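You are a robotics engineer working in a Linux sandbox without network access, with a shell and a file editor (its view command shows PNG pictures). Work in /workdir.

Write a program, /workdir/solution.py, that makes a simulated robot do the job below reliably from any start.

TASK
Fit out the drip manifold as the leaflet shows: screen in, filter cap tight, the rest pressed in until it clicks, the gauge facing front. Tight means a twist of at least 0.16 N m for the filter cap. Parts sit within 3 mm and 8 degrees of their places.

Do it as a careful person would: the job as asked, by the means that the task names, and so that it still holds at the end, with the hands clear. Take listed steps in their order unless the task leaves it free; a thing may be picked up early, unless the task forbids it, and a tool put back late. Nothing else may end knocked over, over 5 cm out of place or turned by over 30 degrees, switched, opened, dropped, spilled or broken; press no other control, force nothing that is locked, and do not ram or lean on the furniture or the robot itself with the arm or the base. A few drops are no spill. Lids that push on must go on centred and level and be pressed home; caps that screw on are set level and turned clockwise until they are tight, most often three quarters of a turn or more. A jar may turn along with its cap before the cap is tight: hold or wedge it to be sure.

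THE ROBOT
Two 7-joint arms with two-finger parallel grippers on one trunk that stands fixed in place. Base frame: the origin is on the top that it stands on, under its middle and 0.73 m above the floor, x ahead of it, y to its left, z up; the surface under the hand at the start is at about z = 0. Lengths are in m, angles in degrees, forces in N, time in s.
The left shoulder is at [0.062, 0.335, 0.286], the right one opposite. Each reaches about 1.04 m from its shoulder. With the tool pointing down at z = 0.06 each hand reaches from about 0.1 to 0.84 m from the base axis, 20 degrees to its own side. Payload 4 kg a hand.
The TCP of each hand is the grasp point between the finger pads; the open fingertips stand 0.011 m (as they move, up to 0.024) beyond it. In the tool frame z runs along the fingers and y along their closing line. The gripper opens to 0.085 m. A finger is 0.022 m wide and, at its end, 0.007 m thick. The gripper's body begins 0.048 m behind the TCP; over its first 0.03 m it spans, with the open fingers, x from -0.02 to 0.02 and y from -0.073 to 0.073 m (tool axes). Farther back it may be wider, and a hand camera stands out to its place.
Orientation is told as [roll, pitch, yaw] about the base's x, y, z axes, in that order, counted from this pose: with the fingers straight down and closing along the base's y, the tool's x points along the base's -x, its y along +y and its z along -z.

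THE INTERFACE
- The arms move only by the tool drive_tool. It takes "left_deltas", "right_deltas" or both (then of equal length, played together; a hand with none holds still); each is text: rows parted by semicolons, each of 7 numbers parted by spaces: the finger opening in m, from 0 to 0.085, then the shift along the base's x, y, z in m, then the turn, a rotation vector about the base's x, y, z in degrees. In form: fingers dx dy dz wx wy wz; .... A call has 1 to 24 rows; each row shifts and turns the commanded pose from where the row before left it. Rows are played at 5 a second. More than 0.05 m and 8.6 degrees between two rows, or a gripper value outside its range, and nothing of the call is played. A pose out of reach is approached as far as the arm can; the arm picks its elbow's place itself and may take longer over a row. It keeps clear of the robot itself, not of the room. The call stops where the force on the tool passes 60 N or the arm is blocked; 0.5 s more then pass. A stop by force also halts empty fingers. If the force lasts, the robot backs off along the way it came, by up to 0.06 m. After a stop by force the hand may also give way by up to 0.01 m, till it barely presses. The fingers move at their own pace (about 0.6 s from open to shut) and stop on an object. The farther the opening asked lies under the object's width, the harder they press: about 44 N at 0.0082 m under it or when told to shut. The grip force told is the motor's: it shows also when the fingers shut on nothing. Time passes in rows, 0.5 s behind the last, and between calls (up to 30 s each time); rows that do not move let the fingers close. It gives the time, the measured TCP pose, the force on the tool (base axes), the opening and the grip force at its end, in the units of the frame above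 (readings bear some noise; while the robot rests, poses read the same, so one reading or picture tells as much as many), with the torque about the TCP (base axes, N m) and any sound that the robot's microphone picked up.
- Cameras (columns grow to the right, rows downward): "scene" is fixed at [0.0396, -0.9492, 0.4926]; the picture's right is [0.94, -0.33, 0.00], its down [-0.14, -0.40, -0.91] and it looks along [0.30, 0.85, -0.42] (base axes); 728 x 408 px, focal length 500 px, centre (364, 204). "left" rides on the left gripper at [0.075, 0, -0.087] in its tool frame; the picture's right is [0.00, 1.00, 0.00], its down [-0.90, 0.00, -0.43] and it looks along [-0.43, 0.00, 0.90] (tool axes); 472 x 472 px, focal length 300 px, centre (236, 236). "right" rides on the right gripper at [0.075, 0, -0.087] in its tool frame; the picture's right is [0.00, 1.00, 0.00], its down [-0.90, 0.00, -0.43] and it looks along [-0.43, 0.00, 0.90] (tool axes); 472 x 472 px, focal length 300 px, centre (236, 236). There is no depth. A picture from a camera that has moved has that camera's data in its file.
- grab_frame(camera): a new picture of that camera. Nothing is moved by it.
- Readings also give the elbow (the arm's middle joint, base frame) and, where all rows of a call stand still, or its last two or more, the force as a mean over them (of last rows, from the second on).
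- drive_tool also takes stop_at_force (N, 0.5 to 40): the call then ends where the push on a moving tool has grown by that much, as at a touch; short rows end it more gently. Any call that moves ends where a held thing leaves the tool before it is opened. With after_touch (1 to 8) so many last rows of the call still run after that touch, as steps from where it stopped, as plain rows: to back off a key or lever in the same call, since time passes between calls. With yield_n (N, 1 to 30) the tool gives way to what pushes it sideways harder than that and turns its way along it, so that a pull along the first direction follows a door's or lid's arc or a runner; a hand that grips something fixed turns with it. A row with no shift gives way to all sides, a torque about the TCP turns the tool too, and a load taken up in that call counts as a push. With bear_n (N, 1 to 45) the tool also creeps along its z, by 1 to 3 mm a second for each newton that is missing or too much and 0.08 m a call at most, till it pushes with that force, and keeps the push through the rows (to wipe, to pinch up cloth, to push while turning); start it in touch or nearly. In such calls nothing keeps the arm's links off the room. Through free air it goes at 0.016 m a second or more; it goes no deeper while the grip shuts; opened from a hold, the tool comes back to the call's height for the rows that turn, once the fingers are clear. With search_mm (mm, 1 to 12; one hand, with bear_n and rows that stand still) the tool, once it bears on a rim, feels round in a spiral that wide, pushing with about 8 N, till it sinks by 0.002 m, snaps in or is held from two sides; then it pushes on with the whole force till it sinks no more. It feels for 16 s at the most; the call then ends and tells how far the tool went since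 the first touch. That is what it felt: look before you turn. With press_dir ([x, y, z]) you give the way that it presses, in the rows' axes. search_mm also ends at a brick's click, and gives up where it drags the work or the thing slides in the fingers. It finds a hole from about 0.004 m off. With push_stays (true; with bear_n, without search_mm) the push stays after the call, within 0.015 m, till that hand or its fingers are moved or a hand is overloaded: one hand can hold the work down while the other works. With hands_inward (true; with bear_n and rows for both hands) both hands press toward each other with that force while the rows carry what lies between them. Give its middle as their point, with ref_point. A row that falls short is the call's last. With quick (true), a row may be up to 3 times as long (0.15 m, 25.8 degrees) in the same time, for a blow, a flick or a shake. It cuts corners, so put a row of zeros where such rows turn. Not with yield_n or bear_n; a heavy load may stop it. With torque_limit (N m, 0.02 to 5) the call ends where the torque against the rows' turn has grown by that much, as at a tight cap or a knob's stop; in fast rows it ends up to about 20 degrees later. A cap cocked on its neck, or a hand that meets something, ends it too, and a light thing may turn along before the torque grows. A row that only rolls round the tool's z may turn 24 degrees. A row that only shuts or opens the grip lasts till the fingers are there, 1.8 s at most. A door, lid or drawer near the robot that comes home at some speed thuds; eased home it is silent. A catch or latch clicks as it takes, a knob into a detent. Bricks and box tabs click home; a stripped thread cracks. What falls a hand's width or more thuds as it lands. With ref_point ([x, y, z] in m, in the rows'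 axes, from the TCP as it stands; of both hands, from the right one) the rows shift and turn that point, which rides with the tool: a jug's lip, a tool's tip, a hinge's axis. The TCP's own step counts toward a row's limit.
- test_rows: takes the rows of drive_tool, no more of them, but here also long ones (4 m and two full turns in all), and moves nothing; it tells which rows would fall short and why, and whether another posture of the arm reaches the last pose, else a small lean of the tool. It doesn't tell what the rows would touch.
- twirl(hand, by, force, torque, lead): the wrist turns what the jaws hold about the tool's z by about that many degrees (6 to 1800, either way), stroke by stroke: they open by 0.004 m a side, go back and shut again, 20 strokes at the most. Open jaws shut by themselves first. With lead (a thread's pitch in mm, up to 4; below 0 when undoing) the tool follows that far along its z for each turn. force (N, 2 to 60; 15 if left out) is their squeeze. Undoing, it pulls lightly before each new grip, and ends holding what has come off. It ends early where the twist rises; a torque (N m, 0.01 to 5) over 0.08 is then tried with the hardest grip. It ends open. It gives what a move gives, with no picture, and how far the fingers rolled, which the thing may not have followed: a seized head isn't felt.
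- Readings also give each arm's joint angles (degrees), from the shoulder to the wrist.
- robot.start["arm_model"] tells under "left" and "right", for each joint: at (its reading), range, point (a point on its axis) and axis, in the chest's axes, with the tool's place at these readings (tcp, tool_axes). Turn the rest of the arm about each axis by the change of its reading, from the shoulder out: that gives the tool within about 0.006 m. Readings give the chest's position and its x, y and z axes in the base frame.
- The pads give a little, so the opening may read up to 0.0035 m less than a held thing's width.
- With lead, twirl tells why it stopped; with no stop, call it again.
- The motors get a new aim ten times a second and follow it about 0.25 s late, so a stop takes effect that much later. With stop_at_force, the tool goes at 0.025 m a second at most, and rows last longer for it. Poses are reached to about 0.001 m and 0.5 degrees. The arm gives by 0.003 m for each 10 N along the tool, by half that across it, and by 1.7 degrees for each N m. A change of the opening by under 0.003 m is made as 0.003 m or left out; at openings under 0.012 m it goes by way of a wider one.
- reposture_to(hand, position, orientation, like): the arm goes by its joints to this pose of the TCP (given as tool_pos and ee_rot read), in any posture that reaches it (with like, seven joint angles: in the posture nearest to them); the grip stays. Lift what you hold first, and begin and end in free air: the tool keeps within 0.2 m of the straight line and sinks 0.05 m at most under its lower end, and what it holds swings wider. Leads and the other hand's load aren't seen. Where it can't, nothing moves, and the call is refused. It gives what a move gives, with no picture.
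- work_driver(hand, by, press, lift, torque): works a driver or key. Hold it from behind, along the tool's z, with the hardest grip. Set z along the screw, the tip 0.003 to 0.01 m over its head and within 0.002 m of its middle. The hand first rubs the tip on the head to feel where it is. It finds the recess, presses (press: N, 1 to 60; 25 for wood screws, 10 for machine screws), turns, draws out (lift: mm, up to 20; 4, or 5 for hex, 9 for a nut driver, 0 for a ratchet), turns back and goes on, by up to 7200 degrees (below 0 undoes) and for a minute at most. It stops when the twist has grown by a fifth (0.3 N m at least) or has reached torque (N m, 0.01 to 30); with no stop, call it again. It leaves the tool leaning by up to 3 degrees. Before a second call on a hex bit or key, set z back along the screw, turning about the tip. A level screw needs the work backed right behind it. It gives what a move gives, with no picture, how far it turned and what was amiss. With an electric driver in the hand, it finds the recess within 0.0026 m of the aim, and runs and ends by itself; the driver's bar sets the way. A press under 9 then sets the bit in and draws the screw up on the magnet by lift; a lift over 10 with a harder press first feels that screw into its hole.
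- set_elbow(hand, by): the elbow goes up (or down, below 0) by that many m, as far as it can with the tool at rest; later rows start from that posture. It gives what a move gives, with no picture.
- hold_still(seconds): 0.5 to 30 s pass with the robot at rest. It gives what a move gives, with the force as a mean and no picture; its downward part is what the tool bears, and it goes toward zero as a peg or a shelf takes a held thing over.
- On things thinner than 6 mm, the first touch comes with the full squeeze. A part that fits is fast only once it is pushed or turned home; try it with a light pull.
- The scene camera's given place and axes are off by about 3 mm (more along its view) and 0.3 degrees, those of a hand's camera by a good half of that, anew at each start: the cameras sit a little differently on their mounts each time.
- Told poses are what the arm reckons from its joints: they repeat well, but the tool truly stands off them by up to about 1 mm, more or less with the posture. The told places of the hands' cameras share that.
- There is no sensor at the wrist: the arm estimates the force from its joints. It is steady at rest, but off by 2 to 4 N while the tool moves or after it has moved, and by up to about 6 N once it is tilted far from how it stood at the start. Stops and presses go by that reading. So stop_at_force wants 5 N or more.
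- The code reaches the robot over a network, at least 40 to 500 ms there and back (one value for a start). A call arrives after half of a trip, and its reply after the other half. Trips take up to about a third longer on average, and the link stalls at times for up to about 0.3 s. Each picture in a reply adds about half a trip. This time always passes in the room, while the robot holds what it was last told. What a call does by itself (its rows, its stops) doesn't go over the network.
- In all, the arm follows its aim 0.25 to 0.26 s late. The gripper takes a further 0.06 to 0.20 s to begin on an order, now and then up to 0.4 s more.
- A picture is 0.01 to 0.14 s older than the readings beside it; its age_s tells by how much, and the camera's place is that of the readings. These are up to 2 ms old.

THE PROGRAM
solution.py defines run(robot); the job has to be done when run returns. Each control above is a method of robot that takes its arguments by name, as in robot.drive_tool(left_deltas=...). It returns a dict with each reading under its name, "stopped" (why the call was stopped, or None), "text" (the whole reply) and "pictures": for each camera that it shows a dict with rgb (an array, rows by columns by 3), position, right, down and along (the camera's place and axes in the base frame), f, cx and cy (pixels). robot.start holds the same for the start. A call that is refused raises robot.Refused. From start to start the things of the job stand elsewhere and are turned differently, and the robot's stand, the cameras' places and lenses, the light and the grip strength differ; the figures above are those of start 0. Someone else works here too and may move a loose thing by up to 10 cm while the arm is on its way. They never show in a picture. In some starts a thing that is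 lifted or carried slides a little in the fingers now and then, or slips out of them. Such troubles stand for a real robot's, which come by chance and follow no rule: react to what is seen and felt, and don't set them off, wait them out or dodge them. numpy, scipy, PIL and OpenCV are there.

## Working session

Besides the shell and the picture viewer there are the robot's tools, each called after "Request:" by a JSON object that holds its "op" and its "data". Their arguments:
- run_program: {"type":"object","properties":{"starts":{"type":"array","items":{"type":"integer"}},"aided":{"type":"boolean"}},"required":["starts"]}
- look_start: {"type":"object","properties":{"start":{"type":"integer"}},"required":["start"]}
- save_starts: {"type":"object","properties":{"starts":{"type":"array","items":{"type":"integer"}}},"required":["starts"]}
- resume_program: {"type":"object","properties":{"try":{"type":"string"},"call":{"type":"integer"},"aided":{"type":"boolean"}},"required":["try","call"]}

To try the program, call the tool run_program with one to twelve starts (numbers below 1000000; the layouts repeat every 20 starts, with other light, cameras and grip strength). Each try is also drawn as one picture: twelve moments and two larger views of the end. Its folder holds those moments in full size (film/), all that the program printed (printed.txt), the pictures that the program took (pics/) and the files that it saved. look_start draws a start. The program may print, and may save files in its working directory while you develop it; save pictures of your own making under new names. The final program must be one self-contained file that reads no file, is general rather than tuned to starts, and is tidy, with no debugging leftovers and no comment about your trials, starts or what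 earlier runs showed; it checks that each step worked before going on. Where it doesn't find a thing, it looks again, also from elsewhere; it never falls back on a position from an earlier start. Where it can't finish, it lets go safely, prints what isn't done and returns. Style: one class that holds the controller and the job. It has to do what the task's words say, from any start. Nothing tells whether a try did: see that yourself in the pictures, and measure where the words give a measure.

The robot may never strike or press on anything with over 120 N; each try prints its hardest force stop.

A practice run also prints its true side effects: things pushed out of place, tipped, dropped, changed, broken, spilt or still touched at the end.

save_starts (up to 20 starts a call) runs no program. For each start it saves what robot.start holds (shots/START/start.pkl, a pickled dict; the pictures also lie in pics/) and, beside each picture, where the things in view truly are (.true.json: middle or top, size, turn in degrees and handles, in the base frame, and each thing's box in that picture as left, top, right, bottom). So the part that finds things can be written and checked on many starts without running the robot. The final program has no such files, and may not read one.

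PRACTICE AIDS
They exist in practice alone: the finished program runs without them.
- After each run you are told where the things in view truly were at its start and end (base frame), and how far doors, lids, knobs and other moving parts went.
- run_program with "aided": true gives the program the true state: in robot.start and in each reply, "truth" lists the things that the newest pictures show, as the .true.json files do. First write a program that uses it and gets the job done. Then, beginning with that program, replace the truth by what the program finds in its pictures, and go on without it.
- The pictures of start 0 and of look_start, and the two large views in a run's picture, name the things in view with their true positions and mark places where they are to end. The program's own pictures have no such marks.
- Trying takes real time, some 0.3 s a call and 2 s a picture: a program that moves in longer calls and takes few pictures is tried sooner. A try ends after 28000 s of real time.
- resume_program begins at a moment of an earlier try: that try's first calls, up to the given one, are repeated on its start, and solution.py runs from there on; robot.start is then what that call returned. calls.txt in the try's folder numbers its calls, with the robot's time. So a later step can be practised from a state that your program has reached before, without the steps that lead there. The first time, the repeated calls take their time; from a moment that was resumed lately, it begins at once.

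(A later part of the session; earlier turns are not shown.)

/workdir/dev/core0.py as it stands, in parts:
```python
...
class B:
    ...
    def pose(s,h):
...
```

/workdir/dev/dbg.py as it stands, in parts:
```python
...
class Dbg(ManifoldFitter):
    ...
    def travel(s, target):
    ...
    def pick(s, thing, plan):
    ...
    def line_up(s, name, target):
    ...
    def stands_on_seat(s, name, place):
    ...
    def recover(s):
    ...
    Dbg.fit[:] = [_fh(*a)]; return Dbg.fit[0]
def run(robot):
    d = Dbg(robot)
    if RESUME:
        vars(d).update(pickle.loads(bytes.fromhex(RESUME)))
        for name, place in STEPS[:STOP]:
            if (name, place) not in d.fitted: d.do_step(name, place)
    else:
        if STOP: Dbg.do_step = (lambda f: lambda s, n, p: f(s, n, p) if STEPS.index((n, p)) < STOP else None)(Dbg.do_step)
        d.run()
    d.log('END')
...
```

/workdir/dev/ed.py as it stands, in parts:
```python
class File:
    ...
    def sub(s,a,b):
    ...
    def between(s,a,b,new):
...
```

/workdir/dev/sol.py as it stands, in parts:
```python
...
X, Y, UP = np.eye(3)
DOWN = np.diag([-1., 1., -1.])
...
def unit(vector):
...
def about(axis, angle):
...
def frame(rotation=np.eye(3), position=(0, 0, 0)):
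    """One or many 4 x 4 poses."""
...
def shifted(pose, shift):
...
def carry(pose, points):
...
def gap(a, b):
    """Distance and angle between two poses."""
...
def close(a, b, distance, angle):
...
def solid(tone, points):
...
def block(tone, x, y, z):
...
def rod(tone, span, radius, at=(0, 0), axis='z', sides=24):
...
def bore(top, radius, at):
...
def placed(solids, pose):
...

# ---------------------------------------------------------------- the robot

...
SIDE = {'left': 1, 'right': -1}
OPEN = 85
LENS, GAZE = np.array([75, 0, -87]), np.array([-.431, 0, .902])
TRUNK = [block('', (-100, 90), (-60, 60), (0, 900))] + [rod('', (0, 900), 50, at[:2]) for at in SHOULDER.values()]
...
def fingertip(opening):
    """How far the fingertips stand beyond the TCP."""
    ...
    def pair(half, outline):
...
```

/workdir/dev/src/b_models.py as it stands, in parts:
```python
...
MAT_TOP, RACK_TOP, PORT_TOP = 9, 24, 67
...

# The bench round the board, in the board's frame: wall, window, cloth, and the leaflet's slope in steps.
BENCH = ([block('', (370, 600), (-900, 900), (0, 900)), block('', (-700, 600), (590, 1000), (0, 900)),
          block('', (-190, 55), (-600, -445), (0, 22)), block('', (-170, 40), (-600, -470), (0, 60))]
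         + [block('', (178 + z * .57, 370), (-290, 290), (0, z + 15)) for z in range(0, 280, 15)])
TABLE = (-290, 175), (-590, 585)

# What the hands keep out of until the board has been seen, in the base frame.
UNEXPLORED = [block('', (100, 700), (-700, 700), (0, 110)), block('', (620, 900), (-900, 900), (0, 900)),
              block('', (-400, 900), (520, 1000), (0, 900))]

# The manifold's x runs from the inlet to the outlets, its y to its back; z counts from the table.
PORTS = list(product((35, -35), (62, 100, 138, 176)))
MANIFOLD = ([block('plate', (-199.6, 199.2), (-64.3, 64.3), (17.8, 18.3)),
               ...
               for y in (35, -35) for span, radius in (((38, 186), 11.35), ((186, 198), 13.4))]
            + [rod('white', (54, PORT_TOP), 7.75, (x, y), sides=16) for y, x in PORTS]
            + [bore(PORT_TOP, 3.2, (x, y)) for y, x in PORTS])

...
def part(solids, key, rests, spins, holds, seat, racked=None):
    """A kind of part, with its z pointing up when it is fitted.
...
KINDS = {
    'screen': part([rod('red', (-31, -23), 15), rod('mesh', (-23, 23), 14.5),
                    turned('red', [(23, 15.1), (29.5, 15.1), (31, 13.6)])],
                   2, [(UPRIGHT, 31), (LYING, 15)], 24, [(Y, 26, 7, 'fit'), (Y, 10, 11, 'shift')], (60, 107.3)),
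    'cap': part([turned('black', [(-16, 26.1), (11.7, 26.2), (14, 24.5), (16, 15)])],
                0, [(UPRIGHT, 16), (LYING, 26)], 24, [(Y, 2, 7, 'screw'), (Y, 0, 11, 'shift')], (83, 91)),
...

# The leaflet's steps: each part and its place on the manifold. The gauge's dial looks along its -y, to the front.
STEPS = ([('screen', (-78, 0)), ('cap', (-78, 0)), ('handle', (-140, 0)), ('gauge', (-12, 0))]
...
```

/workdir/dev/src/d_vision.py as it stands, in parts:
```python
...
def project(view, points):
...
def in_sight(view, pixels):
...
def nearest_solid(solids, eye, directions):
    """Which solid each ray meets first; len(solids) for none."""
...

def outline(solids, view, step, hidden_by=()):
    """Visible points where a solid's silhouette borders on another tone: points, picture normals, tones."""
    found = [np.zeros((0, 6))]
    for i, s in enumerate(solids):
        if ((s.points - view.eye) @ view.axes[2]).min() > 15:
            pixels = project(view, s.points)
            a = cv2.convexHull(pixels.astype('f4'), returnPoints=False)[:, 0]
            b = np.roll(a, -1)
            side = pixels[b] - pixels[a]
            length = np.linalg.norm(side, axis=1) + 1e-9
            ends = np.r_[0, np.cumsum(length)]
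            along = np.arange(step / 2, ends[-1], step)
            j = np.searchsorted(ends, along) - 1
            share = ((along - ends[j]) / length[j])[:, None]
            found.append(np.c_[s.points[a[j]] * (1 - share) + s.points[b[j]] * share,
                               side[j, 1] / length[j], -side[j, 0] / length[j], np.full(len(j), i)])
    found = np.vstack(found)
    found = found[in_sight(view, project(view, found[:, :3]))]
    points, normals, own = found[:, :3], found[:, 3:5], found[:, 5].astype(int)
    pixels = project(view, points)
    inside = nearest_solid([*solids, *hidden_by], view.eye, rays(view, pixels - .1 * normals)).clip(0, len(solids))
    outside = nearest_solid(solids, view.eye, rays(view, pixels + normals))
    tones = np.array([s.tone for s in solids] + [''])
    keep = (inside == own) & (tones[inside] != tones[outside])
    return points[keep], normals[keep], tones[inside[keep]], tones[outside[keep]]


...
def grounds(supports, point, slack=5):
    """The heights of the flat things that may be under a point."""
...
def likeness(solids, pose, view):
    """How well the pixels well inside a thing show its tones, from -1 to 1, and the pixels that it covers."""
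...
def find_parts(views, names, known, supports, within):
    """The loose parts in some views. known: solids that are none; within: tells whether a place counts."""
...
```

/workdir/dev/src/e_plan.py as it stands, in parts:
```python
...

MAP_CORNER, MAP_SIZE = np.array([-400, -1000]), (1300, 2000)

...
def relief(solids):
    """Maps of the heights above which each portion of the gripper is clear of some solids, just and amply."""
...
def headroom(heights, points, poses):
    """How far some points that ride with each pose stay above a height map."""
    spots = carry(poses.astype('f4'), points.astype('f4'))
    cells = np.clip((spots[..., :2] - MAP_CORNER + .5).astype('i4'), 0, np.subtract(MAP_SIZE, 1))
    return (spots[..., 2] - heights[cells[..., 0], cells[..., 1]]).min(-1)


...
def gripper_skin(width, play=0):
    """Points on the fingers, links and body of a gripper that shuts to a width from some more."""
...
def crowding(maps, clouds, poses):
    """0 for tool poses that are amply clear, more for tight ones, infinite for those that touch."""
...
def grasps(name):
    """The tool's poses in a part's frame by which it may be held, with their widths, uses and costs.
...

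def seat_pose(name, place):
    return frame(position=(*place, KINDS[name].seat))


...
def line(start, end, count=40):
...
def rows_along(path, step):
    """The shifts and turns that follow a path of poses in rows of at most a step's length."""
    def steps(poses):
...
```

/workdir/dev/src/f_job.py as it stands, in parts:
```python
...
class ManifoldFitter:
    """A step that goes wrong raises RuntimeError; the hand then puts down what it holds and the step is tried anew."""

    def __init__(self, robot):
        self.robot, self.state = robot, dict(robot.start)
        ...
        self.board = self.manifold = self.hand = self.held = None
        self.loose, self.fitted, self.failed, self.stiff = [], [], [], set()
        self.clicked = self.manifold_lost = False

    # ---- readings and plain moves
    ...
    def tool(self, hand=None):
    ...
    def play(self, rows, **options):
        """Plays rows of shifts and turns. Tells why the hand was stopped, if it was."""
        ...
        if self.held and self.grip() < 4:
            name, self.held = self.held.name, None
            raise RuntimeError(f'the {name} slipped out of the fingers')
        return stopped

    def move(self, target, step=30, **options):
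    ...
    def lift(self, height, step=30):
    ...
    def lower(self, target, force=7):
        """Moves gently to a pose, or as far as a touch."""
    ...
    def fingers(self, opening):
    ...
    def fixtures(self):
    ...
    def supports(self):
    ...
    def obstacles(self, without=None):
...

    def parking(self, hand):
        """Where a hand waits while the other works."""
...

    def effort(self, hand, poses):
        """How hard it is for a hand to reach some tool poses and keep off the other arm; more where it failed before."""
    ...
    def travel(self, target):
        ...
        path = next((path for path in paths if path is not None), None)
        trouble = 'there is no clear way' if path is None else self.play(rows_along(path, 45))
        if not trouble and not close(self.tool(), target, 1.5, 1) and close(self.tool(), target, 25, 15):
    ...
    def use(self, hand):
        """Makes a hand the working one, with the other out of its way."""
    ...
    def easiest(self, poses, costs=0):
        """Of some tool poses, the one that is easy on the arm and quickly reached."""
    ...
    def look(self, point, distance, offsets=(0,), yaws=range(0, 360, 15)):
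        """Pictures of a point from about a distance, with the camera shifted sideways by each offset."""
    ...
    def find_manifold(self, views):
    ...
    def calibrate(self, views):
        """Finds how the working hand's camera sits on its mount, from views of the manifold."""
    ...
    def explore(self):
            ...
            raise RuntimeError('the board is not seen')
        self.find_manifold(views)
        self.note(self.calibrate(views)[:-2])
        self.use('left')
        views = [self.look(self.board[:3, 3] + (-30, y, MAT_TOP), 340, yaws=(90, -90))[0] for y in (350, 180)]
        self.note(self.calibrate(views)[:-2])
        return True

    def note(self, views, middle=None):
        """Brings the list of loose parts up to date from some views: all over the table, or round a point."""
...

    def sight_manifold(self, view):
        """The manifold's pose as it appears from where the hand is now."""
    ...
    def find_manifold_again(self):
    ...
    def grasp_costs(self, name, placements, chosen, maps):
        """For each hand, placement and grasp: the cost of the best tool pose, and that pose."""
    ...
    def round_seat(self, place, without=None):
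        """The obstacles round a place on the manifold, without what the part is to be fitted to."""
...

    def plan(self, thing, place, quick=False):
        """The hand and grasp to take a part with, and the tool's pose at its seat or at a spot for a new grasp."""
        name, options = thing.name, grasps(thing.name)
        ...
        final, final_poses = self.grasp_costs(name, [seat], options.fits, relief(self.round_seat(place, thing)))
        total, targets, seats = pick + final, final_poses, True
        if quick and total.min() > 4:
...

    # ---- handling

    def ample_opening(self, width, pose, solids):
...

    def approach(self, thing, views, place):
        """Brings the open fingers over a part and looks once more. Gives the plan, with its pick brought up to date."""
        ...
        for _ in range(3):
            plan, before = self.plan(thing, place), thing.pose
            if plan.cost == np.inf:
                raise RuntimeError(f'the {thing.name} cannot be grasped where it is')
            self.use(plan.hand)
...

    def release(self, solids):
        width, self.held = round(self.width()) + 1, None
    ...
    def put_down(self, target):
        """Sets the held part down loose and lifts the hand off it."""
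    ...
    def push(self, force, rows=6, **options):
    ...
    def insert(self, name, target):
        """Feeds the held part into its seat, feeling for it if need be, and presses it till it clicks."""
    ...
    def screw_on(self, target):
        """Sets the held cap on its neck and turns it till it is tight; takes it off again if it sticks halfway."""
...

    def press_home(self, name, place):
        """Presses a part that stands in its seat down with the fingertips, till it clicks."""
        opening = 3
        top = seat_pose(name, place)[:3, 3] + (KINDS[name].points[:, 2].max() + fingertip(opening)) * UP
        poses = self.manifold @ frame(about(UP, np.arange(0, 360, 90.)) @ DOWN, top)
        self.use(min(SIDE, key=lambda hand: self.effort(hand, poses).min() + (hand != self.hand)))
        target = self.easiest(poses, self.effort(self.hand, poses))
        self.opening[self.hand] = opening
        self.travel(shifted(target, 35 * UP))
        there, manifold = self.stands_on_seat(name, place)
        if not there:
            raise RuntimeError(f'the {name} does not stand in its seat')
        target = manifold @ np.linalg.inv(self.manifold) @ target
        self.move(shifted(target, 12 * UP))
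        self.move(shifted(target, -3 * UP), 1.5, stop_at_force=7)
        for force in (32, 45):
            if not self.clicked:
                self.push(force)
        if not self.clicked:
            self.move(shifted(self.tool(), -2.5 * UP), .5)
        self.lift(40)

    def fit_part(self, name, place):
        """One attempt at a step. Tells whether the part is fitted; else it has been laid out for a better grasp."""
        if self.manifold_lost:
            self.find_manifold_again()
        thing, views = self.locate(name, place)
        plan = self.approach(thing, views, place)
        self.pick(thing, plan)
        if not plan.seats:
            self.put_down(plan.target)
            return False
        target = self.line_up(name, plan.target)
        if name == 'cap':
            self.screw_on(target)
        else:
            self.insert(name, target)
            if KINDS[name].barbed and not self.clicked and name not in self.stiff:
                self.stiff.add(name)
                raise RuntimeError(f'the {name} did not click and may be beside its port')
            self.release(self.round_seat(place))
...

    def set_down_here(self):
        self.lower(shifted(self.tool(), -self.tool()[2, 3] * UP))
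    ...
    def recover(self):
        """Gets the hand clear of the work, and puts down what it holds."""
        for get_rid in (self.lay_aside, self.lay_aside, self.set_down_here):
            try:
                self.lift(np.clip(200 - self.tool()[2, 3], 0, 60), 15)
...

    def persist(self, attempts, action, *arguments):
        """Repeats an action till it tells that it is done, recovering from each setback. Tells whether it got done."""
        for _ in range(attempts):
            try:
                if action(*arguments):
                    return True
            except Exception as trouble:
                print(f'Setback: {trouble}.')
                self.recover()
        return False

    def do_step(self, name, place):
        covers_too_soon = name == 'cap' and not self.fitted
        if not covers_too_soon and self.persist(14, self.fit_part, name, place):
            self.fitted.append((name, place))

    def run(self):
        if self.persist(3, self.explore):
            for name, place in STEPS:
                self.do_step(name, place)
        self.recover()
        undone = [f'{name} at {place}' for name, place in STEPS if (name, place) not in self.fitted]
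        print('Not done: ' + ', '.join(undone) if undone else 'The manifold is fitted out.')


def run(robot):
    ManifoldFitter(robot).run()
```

View /workdir/tmp/a.png

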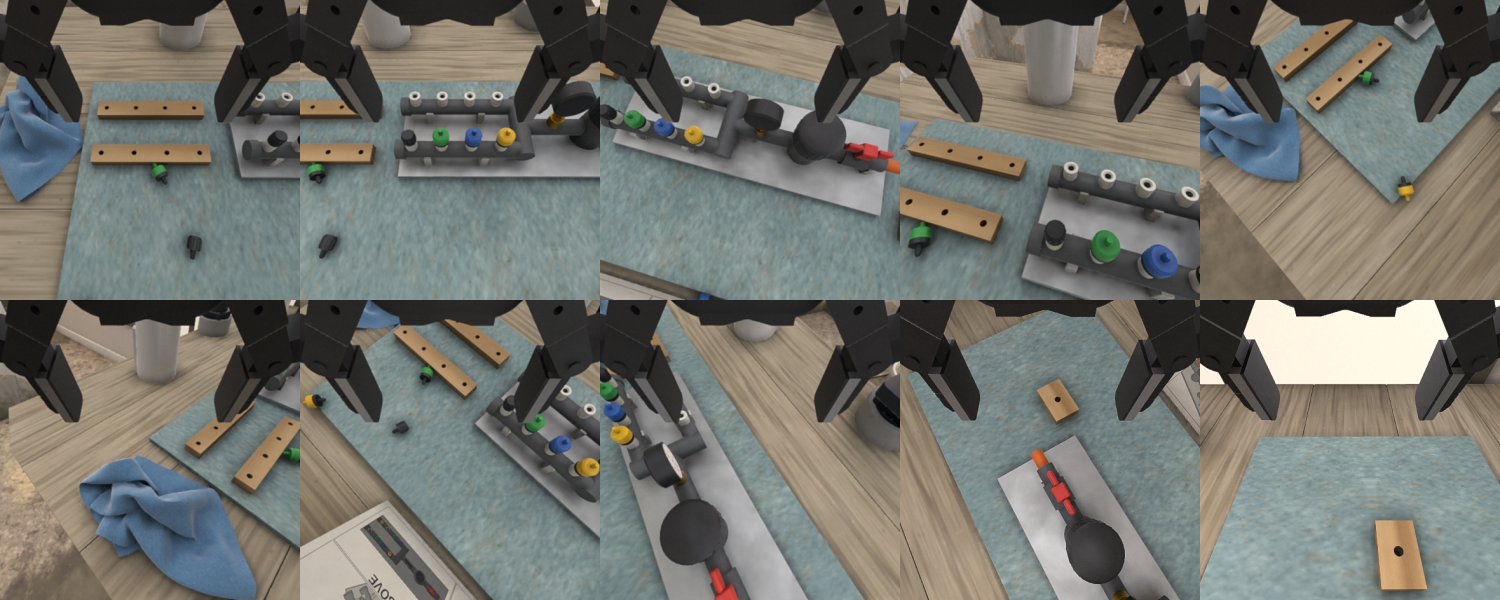

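```bash
cd /workdir/dev; cp -r src /workdir/tmp/src_ctx5; cat ed.py; python3 - <<'E'
from ed import File
with File('b_models.py') as f:
    f.between("# The bench round the board","# What the hands keep out",'''# The bench round the board, in the board's frame: wall, window, cloth, and the leaflet's slope in steps.
BENCH = ([block('', (370, 600), (-900, 900), (0, 900)), block('', (-700, 600), (612, 1000), (0, 900)),
          block('', (-190, 55), (-600, -445), (0, 22)), block('', (-170, 40), (-600, -470), (0, 60))]
         + [block('', (181 + z * .57, 370), (-290, 290), (0, z + rise))
            for heights, rise in ((range(0, 45, 5), 5), (range(45, 280, 15), 20)) for z in heights[::rise // 15 or 1]])
LEAFLET = solid('', [(x, y, z) for y in (-280, 280) for x, z in ((205, 0), (360, 0), (360, 280), (340, 280))])
MAT, TABLE = np.array([170, 430]), np.array([[-425, -600], [375, 600]])

''')
    f.sub('''         + [block('', (181 + z * .57, 370), (-290, 290), (0, z + rise))
            for heights, rise in ((range(0, 45, 5), 5), (range(45, 280, 15), 20)) for z in heights[::rise // 15 or 1]])
''','''         + [block('', (181 + z * .57, 370), (-290, 290), (0, z + 5)) for z in range(0, 45, 5)]
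         + [block('', (178 + z * .57, 370), (-290, 290), (0, z + 15)) for z in range(45, 280, 15)])
''')
    f.between("# The leaflet's steps: each part","# ---------------------------------------------------------------- the robot",'''DRIPPERS = 'yellow', 'blue', 'green'

# The leaflet's steps: the parts of each and their places on the manifold. The gauge's dial looks along -y, to the front.
STEPS = [[('screen', (-78, 0))], [('cap', (-78, 0))], [('handle', (-140, 0))], [('gauge', (-12, 0))],
         list(zip(('yellow', 'blue', 'green', 'stopper'), PORTS[:4])), list(zip(('blue', 'green', 'stopper', 'yellow'), PORTS[4:]))]
SEATS = [seat for step in STEPS for seat in step]

''')
    f.sub("PORTS = list(product((35, -35), (62, 100, 138, 176)))","PORTS = [(x, y) for y in (35, -35) for x in (62, 100, 138, 176)]")
    f.sub("[rod('white', (54, PORT_TOP), 7.75, (x, y), sides=16) for y, x in PORTS]","[rod('white', (54, PORT_TOP), 7.75, at, sides=16) for at in PORTS]")
    f.sub("[bore(PORT_TOP, 3.2, (x, y)) for y, x in PORTS]","[bore(PORT_TOP, 3.2, at) for at in PORTS]")
    f.sub("OPEN = 85\n","OPEN, SHUT = 85, 3\n")
with File('e_plan.py') as f:
    f.sub('''def seat_pose(''','''def ways_out(thing, heights, headings):
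    """The straight shifts by which a part can be pushed without being wedged against anything."""
    middle, radius = thing.pose[:3, 3], np.ptp(KINDS[thing.name].key.points, axis=0)[:2].min() / 2
    room = cv2.distanceTransform((heights < middle[2] - 2).astype('u1'), cv2.DIST_L2, 5)
    lengths, found = np.arange(0, 345, 5), []
    for way in about(UP, headings) @ X:
        along = room[tuple((middle[:2] + np.outer(lengths, way[:2]) - MAP_CORNER).astype(int).clip(0, 1299).T)]
        clear = np.minimum.accumulate(along) >= min(along[0] - 2, radius - 2)
        found += [length * way for length in lengths[clear] if length in (20, 35, 60, 100, 160, 240, 340)]
    return np.reshape(found, (-1, 3))


def pushes(thing, way):
    """Poses of the shut gripper that put a fingertip behind a part, and how far each has to go to touch it."""
    yaw, lean, corner, rise, back = np.array(list(product(range(0, 360, 30), (-45, -25, 0, 25, 45), (-9, 0, 9), (-4, 0, 4), (14, 24)))).T
    rotations = about(UP, yaw + np.degrees(np.arctan2(way[1], way[0]))) @ about(Y, lean) @ DOWN
    extent = (KINDS[thing.name].points @ thing.pose[:3, :3].T @ -way).max()
    tips = thing.pose[:3, 3] + np.outer(rise, UP) - np.outer(extent + back, way)
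    return frame(rotations, tips - rotations[..., 0] * corner[:, None] - rotations[..., 2] * fingertip(SHUT)), back - 7


def seat_pose(''')
    f.sub("astype(int).clip(0, 1299).T)]","astype(int).clip(0, MAP_SIZE - 1).T)]")
    f.sub("MAP_CORNER, MAP_SIZE = np.array([-400, -1000]), (1300, 2000)","MAP_CORNER, MAP_SIZE = np.array([[-400, -1000], [1300, 2000]])")
    f.sub("np.subtract(MAP_SIZE, 1))","MAP_SIZE - 1)")
with File('f_job.py') as f:
    f.sub("""        self.clicked = self.manifold_lost = False
""","""        self.unseen = np.zeros((0, 3))
        self.clicked = self.manifold_lost = self.left_at_seat = False
""")
    f.sub("""            name, self.held = self.held.name, None
""","""            name, self.held = self.held.name, None
            self.lose_track(self.tool()[:3, 3])
""")
    f.sub("""    def parking(self, hand):""",'''    def margin(self, points):
        """How far some points lie inside the mat's edge."""
        return (MAT - abs(points[..., :2] - self.board[:2, 3])).min(-1)

    def on_table(self, points, inset=0):
        spots = points[..., None, :2] - self.board[:2, 3]
        return ((spots - TABLE) * [[1], [-1]] > inset).all((-1, -2))

    def parking(self, hand):''')
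    f.sub("self.play(rows_along(path, 45))","self.play(rows_along(path, 28 if self.held else 45))")
    f.sub("""        self.find_manifold(views)
        self.note(self.calibrate(views)[:-2])
""","""        self.find_manifold(views)
        self.lose_track(self.board[:3, 3])
        self.note(self.calibrate(views)[:-2])
""")
    f.sub("""        self.note(self.calibrate(views)[:-2])
        return True
""","""        self.note(self.calibrate(views)[:-2])
        self.search(KINDS)
        return True
""")
    f.between("    def note(self, views","    def sight_manifold",'''    def lose_track(self, point):
        """Counts the whole table as unseen, to be searched outward from a point."""
        cells = carry(self.board, np.array(list(product(*map(range, TABLE[0] + 10, TABLE[1], (25, 25)), [20]))))
        cells = cells[headroom(relief(self.obstacles())[0][0], np.zeros((1, 3)), frame(position=cells)) > -10]
        self.unseen = cells[np.argsort(np.linalg.norm(cells - point, axis=1) + 250 * (self.margin(cells) < -45))]

    def note(self, views, middle=None):
        """Brings the list of loose parts up to date from some views: all over the table, or round a point."""
        def within(points):
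            return self.on_table(points, -5) & (middle is None or np.linalg.norm((points - middle)[..., :2], axis=-1) < 170)

        def gone(thing):
            replaced = any(np.linalg.norm(thing.pose[:3, 3] - new.pose[:3, 3]) < 15 for new in found)
            tones = [likeness([KINDS[thing.name].key], thing.pose, view)[0] for view in views]
            return replaced or np.isfinite(tones).any() and np.nanmax(tones) < 0

        known = self.fixtures()[1:] + placed([LEAFLET], self.board)
        found = find_parts(views, [name for name in KINDS if self.needed(name)], known, self.supports(), within)
        self.loose = [thing for thing in self.loose if not gone(thing)] + found
        for view in views:
            self.unseen = self.unseen[~(within(self.unseen) & shows_well(view, self.unseen, known + TRUNK))]
        return found

    def needed(self, name):
        return sum(seat[0] == name for seat in SEATS if seat not in self.fitted)

    def lying(self, name):
        return [thing for thing in self.loose if thing.name == name]

    def search(self, names):
        """Looks over what is unseen of the table, till no part of some kinds is missing."""
        while len(self.unseen) and any(len(self.lying(name)) < self.needed(name) for name in names):
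            distance = np.linalg.norm(self.unseen - self.unseen[0], axis=1)
            aim, self.unseen = self.unseen[distance < 130].mean(0), self.unseen[distance > 45]
            try:
                self.use(max(SIDE, key=lambda hand: SIDE[hand] * aim[1] + 250 * (hand == self.hand)))
                self.note(self.look(aim, 280))
            except RuntimeError as trouble:
                print(f'While searching: {trouble}.')

    def locate(self, name, place):
        """A loose part of a kind, just seen from close by, and the views of it. One near the mat's edge goes first."""
        def drawback(pair):
            return pair[1].cost + min(self.margin(pair[0].pose[:3, 3]), 30).clip(0) / 7

        self.search([name])
        for _ in range(6):
            if not self.lying(name):
                self.lose_track(self.board[:3, 3])
                self.search([name])
            if not self.lying(name):
                break
            thing, plan = min(((thing, self.plan(thing, place, quick=True)) for thing in self.lying(name)), key=drawback)
            point = thing.pose[:3, 3]
            self.loose.remove(thing)
            self.use(plan.hand if plan.cost < np.inf else max(SIDE, key=lambda hand: SIDE[hand] * point[1]))
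            views = self.look(point, 215, (-55, 55))
            found = [new for new in self.note(views, point) if new.name == name and gap(new.pose, thing.pose)[0] < 120]
            if found:
                return min(found, key=lambda new: gap(new.pose, thing.pose)[0]), views
            self.lose_track(point)
            self.search([name])
        raise LookupError(f'no loose {name} is seen')

''')
    f.sub("""            self.loose.remove(thing)
            self.use(plan.hand if plan.cost < np.inf else max(SIDE, key=lambda hand: SIDE[hand] * point[1]))
            views = self.look(point, 215, (-55, 55))
""","""            self.use(plan.hand if plan.cost < np.inf else max(SIDE, key=lambda hand: SIDE[hand] * point[1]))
            self.loose = [other for other in self.loose if other is not thing]
            views = self.look(point, 215, (-55, 55))
""")
    f.sub("min(self.margin(pair[0].pose[:3, 3]), 30).clip(0) / 7","np.clip(self.margin(pair[0].pose[:3, 3]), 0, 30) / 7")
    f.sub('''    def plan(self, thing, place, quick=False):
        """The hand and grasp to take a part with, and the tool's pose at its seat or at a spot for a new grasp."""''','''    def plan(self, thing, place, quick=False, aside=False):
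        """The hand and grasp to take a part with, and the tool's pose at its seat or at a spot for a new grasp."""''')
    f.sub("total, targets, seats = pick + final, final_poses, True","total, targets, seats = pick + final + 100 * aside, final_poses, True")
    f.sub('''    # ---- handling
''','''    def plan_shove(self, thing):
        """The hand and the tool's first and last pose for pushing a part to where it is easier to grasp, or None."""
        options, middle, cloud = grasps(thing.name), thing.pose[:3, 3], gripper_skin(SHUT + 2)
        maps, with_part = relief(self.obstacles(thing)), relief(self.obstacles())
        lengthwise = np.degrees(np.arctan2(*self.manifold[1::-1, 0]))
        shifts = ways_out(thing, maps[0][0], np.r_[np.arange(0., 360, 22.5), lengthwise, lengthwise + 180])
        shifts = np.vstack([np.zeros(3), shifts[self.on_table(middle + shifts, 30)]])
        places = shifted(thing.pose, shifts)
        ease = (self.grasp_costs(thing.name, places, options.costs < np.inf, maps)[0] + options.costs).min((0, 2)).clip(0, 15)
        drops = [max(grounds(self.supports(), point, -8)) < min(grounds(self.supports(), middle)) for point in middle + shifts]
        ease += np.linalg.norm(shifts, axis=1) / 100 + 4 * np.array(drops)
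        blocked, best = [], (ease[0] + 3, None)
        for i in np.argsort(ease[1:]) + 1:
            way = unit(shifts[i])
            if ease[i] < best[0] and all(way @ other < .999 for other in blocked):
                starts, slack = pushes(thing, way)
                efforts = np.array([self.effort(hand, starts) + (hand != self.hand) for hand in SIDE])
                some = np.flatnonzero(efforts.min(0) < np.inf)
                tight = crowding(with_part, cloud, starts[some])
                if tight.min(initial=np.inf) == np.inf:
                    blocked.append(way)
                for j, cost in sorted(zip(some, tight + efforts.min(0)[some]), key=lambda pair: pair[1])[:25]:
                    hand, path = list(SIDE)[efforts[:, j].argmin()], line(starts[j], shifted(starts[j], shifts[i] + slack[j] * way), 15)
                    cost = ease[i] + (cost + crowding(maps, cloud, path).max() + self.effort(hand, path).max()) / 2
                    if cost < best[0]:
                        best = cost, Bag(hand=hand, start=path[0], end=path[-1], shift=shifts[i])
        return best[1]

    # ---- handling
''')
    f.sub("    def approach(self, thing, views, place):","    def approach(self, thing, views, place, aside):")
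    f.sub("plan, before = self.plan(thing, place), thing.pose","plan, before = self.plan(thing, place, aside=aside), thing.pose")
    f.sub("raise RuntimeError(f'the {thing.name} cannot be grasped where it is')","raise LookupError(f'the {thing.name} cannot be grasped where it is')")
    f.sub('''    def release(self, solids):''','''    def shove(self, thing):
        """Pushes a part out of a tight spot with the fingers shut. Tells whether there was a way to."""
        plan = self.plan_shove(thing)
        if plan:
            self.use(plan.hand)
            self.opening[self.hand] = SHUT
            self.travel(shifted(plan.start, 30 * UP))
            self.failed.append(plan.start)
            if self.lower(plan.start, 9) and not close(self.tool(), plan.start, 2, 2):
                raise RuntimeError(f'the fingers met something beside the {thing.name}')
            self.move(plan.end, 5, stop_at_force=10)
            thing.pose = shifted(thing.pose, plan.shift + (self.tool() - plan.end)[:3, 3])
            self.move(shifted(self.tool(), 45 * UP - 5 * unit(plan.shift)), 12)
        return plan is not None

    def release(self, solids):''')
    f.between("    def press_home(self","    def set_down_here",'''    def press_home(self, name, place):
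        """Presses a part that stands in its seat down with the fingertips, till it clicks."""
        top = seat_pose(name, place)[:3, 3] + (KINDS[name].points[:, 2].max() + fingertip(SHUT)) * UP
        poses = self.manifold @ frame(about(UP, np.arange(0, 360, 90.)) @ DOWN, top)
        self.use(min(SIDE, key=lambda hand: self.effort(hand, poses).min() + (hand != self.hand)))
        target = self.easiest(poses, self.effort(self.hand, poses))
        self.opening[self.hand] = 40
        self.travel(shifted(target, 35 * UP))
        there, manifold = self.stands_on_seat(name, place)
        if not there:
            self.lose_track(target[:3, 3])
            raise RuntimeError(f'the {name} does not stand in its seat')
        if name != 'screen' and not self.clicked:
            target = manifold @ np.linalg.inv(self.manifold) @ target
            self.fingers(SHUT)
            self.move(shifted(target, 12 * UP))
            self.move(shifted(target, -3 * UP), 1.5, stop_at_force=7)
            for force in (32, 45):
                if not self.clicked:
                    self.push(force)
            if not self.clicked:
                self.move(shifted(self.tool(), -2.5 * UP), .5)
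            self.lift(40)
            if not self.clicked:
                print(f'The {name} at {place} stands in its seat and was pressed hard, but no click was heard.')

    def take(self, name, place, aside=False):
        """Picks up a part. Gives the tool's pose at its seat, or None if the part has only been moved to a better spot."""
        thing, views = self.locate(name, place)
        if self.plan(thing, place, quick=True).cost > 10 and self.shove(thing):
            return None
        plan = self.approach(thing, views, place, aside)
        self.pick(thing, plan)
        return plan.target if plan.seats else self.put_down(plan.target)

    def keep_from_rolling_off(self):
        """Moves the dripper that lies closest to the mat's edge further in, before the work can set it rolling."""
        margins = [(self.margin(thing.pose[:3, 3]), thing.name) for thing in self.loose if thing.name in DRIPPERS]
        margin, name = min([pair for pair in margins if pair[0] > -2], default=(np.inf, None))
        if margin < 30:
            self.take(name, dict(SEATS)[name], aside=True)
        return True

    def fit_part(self, name, place):
        """One attempt at a part. Tells whether it is fitted."""
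        if self.manifold_lost:
            self.find_manifold_again()
        if not self.left_at_seat:
            target = self.take(name, place)
            if target is None:
                return False
            target = self.line_up(name, target)
            if name == 'cap':
                self.screw_on(target)
                self.lift(45, 15)
                return True
            self.left_at_seat = True
            self.insert(name, target)
            if KINDS[name].barbed and not self.clicked and name not in self.stiff:
                self.stiff.add(name)
                raise RuntimeError(f'the {name} did not click and may be beside its port')
            self.release(self.round_seat(place))
            self.lift(45, 15)
        self.left_at_seat = False
        if not self.clicked:
            self.press_home(name, place)
        self.stiff.discard(name)
        return True

''')
    f.sub('''        """Gets the hand clear of the work, and puts down what it holds."""
''','''        """Gets the hand clear of the work, and puts down what it holds."""
        self.left_at_seat &= not self.held
''')
    f.between("    def persist(self","def run(robot):",'''    def persist(self, attempts, action, *arguments):
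        """Repeats an action till it tells that it is done, recovering from each setback. Tells whether it got done."""
        for _ in range(attempts):
            try:
                if action(*arguments):
                    return True
            except Exception as trouble:
                print(f'Setback: {trouble}.')
                self.recover()
                if isinstance(trouble, LookupError):
                    break
        return False

    def do_step(self, name, place):
        self.left_at_seat = False
        if (name != 'cap' or not self.needed('screen')) and self.persist(14, self.fit_part, name, place):
            self.fitted.append((name, place))

    def run(self):
        if self.persist(3, self.explore):
            self.persist(2, self.keep_from_rolling_off)
            for step in STEPS + [SEATS]:
                for seat in step * 2:
                    if seat not in self.fitted:
                        self.do_step(*seat)
        self.recover()
        undone = [f'{name} at {place}' for name, place in SEATS if (name, place) not in self.fitted]
        print('Not done: ' + ', '.join(undone) if undone else 'The manifold is fitted out.')


''')
    f.sub('''    """A step that goes wrong raises RuntimeError; the hand then puts down what it holds and the step is tried anew."""
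''','''    """A step that goes wrong raises RuntimeError: the hand puts down what it holds, and the step is tried anew.

    A part that can't be found or got at raises LookupError: its step is put off.
    """
''')
with File('d_vision.py') as f:
    f.sub('''def outline(solids, view''','''def shows_well(view, points, solids):
    """Whether a small thing at each point would be near, whole in the picture and not hidden by some solids."""
    sight = points - view.eye
    good = (np.linalg.norm(sight, axis=1) < 420) & (unit(sight)[:, 2] < -.6) & (nearest_solid(solids, view.eye, sight) == len(solids))
    return good & np.all([in_sight(view, project(view, points + 15 * way)) for way in (X, -X, Y, -Y)], axis=0)


def outline(solids, view''')
E
cd ..; python3 dev/build.py; grep -n "STEPS" dev/src/*.py dev/dbg.py tmp/t12.py | cut -c1-160; cat tmp/t12.py | head -50
```

```text
class File:
    def __init__(s,n): s.p=n if '/' in n else '/workdir/dev/src/'+n; s.s=open(s.p).read()
    def sub(s,a,b):
        assert s.s.count(a)==1,(s.s.count(a),a); s.s=s.s.replace(a,b); return s
    def between(s,a,b,new):
        i=s.s.index(a); j=s.s.index(b,i) if b else len(s.s); s.s=s.s[:i]+new+s.s[j:]; return s
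    def __enter__(s): return s
    def __exit__(s,t,*a):
        if t is None: open(s.p,'w').write(s.s)
dev/src/b_models.py:92:STEPS = ([('screen', (-78, 0)), ('cap', (-78, 0)), ('handle', (-140, 0)), ('gauge', (-12, 0))]
dev/src/f_job.py:249:        wanted = [name for name in KINDS if [step[0] for step in STEPS].count(name) > [step[0] for step in self.fitted].count(name)]
dev/src/f_job.py:571:            for name, place in STEPS:
dev/src/f_job.py:574:        undone = [f'{name} at {place}' for name, place in STEPS if (name, place) not in self.fitted]
dev/dbg.py:72:        for name, place in STEPS[:STOP]:
dev/dbg.py:75:        if STOP: Dbg.do_step = (lambda f: lambda s, n, p: f(s, n, p) if STEPS.index((n, p)) < STOP else None)(Dbg.do_step)
tmp/t12.py:29:    for name,place in STEPS:
import sys; sys.path.insert(0,'/workdir/dev')
from dv import *
import json
NM={'filter screen':'screen','filter cap':'cap','valve handle':'handle','pressure gauge':'gauge','blue dripper':'blue','green dripper':'green','yellow dripper':'yellow','black stopper':'stopper'}
rng=np.random.default_rng(int(sys.argv[1])); OUT=pickle.load(open('/workdir/tmp/parts.pkl','rb'))
def lean(p): return round(np.degrees(np.arccos(min(1,-p[2,2]))))
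def why(F,thing):
    G=grasps(thing.name); P=(alike(KINDS[thing.name],thing.pose)[:,None]@G.poses).reshape(-1,4,4); w=np.tile(G.widths,len(P)//len(G.widths)); ok=(P[:,2,2]<-.56)&(abs(P[:,2,1])<.38); P=P[ok]; w=w[ok]
    maps=relief(F.obstacles(thing))
    for h in SIDE:
        e=F.effort(h,P); e2=F.effort(h,shifted(P,60*UP)); ok=np.isfinite(e+e2)
        H=np.array([[headroom(m[0],c,p[None])[0] for m,c in zip(maps,gripper_skin(x,PLAY))] for p,x in zip(P[ok],w[ok])]).reshape(-1,3)
        print('   ',h,len(P),np.isfinite(e).sum(),ok.sum(),[(int(w[ok][i]),lean(P[ok][i]),H[i].round(1).tolist()) for i in np.argsort(-H.min(1))[:4]])
for i in map(int,sys.argv[2:]):
    th={}
    for c in ['scene','left','right']:
        for t in json.load(open(f'/workdir/shots/{i}/pics/000_{c}.true.json'))['things']: th[(t['name'],tuple(t.get('centre',())))]=t
    T={t['name']:t for t in th.values()}; s=pickle.load(open(f'/workdir/shots/{i}/start.pkl','rb'))
    F=ManifoldFitter(Bag(start=s)); F.hand='left'
    F.board=frame(position=np.array(T['manifold work board']['centre'])*(1000,1000,0)); F.manifold=frame(about(UP,T['drip manifold']['yaw']),np.array(T['drip manifold']['centre'])*1000-(0,0,43))
    for t in th.values():
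        if t['name'] in NM:
            n=NM[t['name']]; k=KINDS[n]; yaw=t['yaw'] if not k.round else rng.uniform(0,360); c=np.array(t['centre'])*1000
            p=frame(about(UP,yaw)@about(X,float(t['tilt'])),c)
            if 100+i in OUT and k.round: p=min((r[3] for r in OUT[100+i] if r[0]==n),key=lambda p:np.linalg.norm(p[:3,3]-c)).copy(); p[:3,3]=c; p[:3,:3]=p[:3,:3] if t['tilt']>30 else np.eye(3)
            if t['tilt']==90: h=[h for r,h in k.rests if abs(r[2,2])<.1][0]; p[2,3]=h+(9 if c[2]>13 else 0)
            F.loose.append(Bag(name=n,pose=levelled(k,p)))
    o=[]; t0=time.time()
    for name,place in STEPS:
        th=[t for t in F.loose if t.name==name]
        if th:
            thing=min(th,key=lambda t:F.plan(t,place,True).cost); txt=name[:3]+':'
            for k in range(4):
                P=F.plan(thing,place)
                if P.cost==np.inf:
                    txt+='NONE'+str(thing.pose[:3,3].round())+str(thing.pose[:3,2]); why(F,thing); break
                F.hand=P.hand; txt+=f"{P.hand[0]}w{P.width}{'s' if P.skew else ''},{lean(P.pick)}>{lean(P.target)}({P.cost:.1f}) "
                if P.seats: break
                thing.pose=levelled(KINDS[name],P.target@np.linalg.inv(P.grasp))
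            o.append(txt); F.loose=[t for t in F.loose if t is not thing]
        F.fitted.append((name,place))
    print(i,'%.0fs'%(time.time()-t0),*o)Traceback (most recent call last):
  File "<stdin>", line 17, in <module>
  File "/workdir/dev/ed.py", line 6, in between
    i=s.s.index(a); j=s.s.index(b,i) if b else len(s.s); s.s=s.s[:i]+new+s.s[j:]; return s
                      ~~~~~~~~~^^^^^
ValueError: substring not found
```

```bash
ls -t /tmp/bash_jobs.$UID/ | head -3; d=/tmp/bash_jobs.$UID/$(ls -t /tmp/bash_jobs.$UID/ | sed -n 2p); ls -la $d; tail -c 200 /workdir/dev/src/b_models.py | cat -A | tail -3
```

```text
5b5eeb3fb367
total 12
drwx------ 3 agent agent 4096 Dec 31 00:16 .
drwxrwxrwt 5 root  root  4096 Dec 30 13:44 ..
drwx------ 2 agent agent 4096 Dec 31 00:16 5b5eeb3fb367
'cap', (-78, 0)), ('handle', (-140, 0)), ('gauge', (-12, 0))]$
         + [(name, (x, y)) for name, (y, x) in zip(('yellow', 'blue', 'green', 'stopper', 'blue', 'green', 'stopper', 'yellow'), PORTS)])$
```

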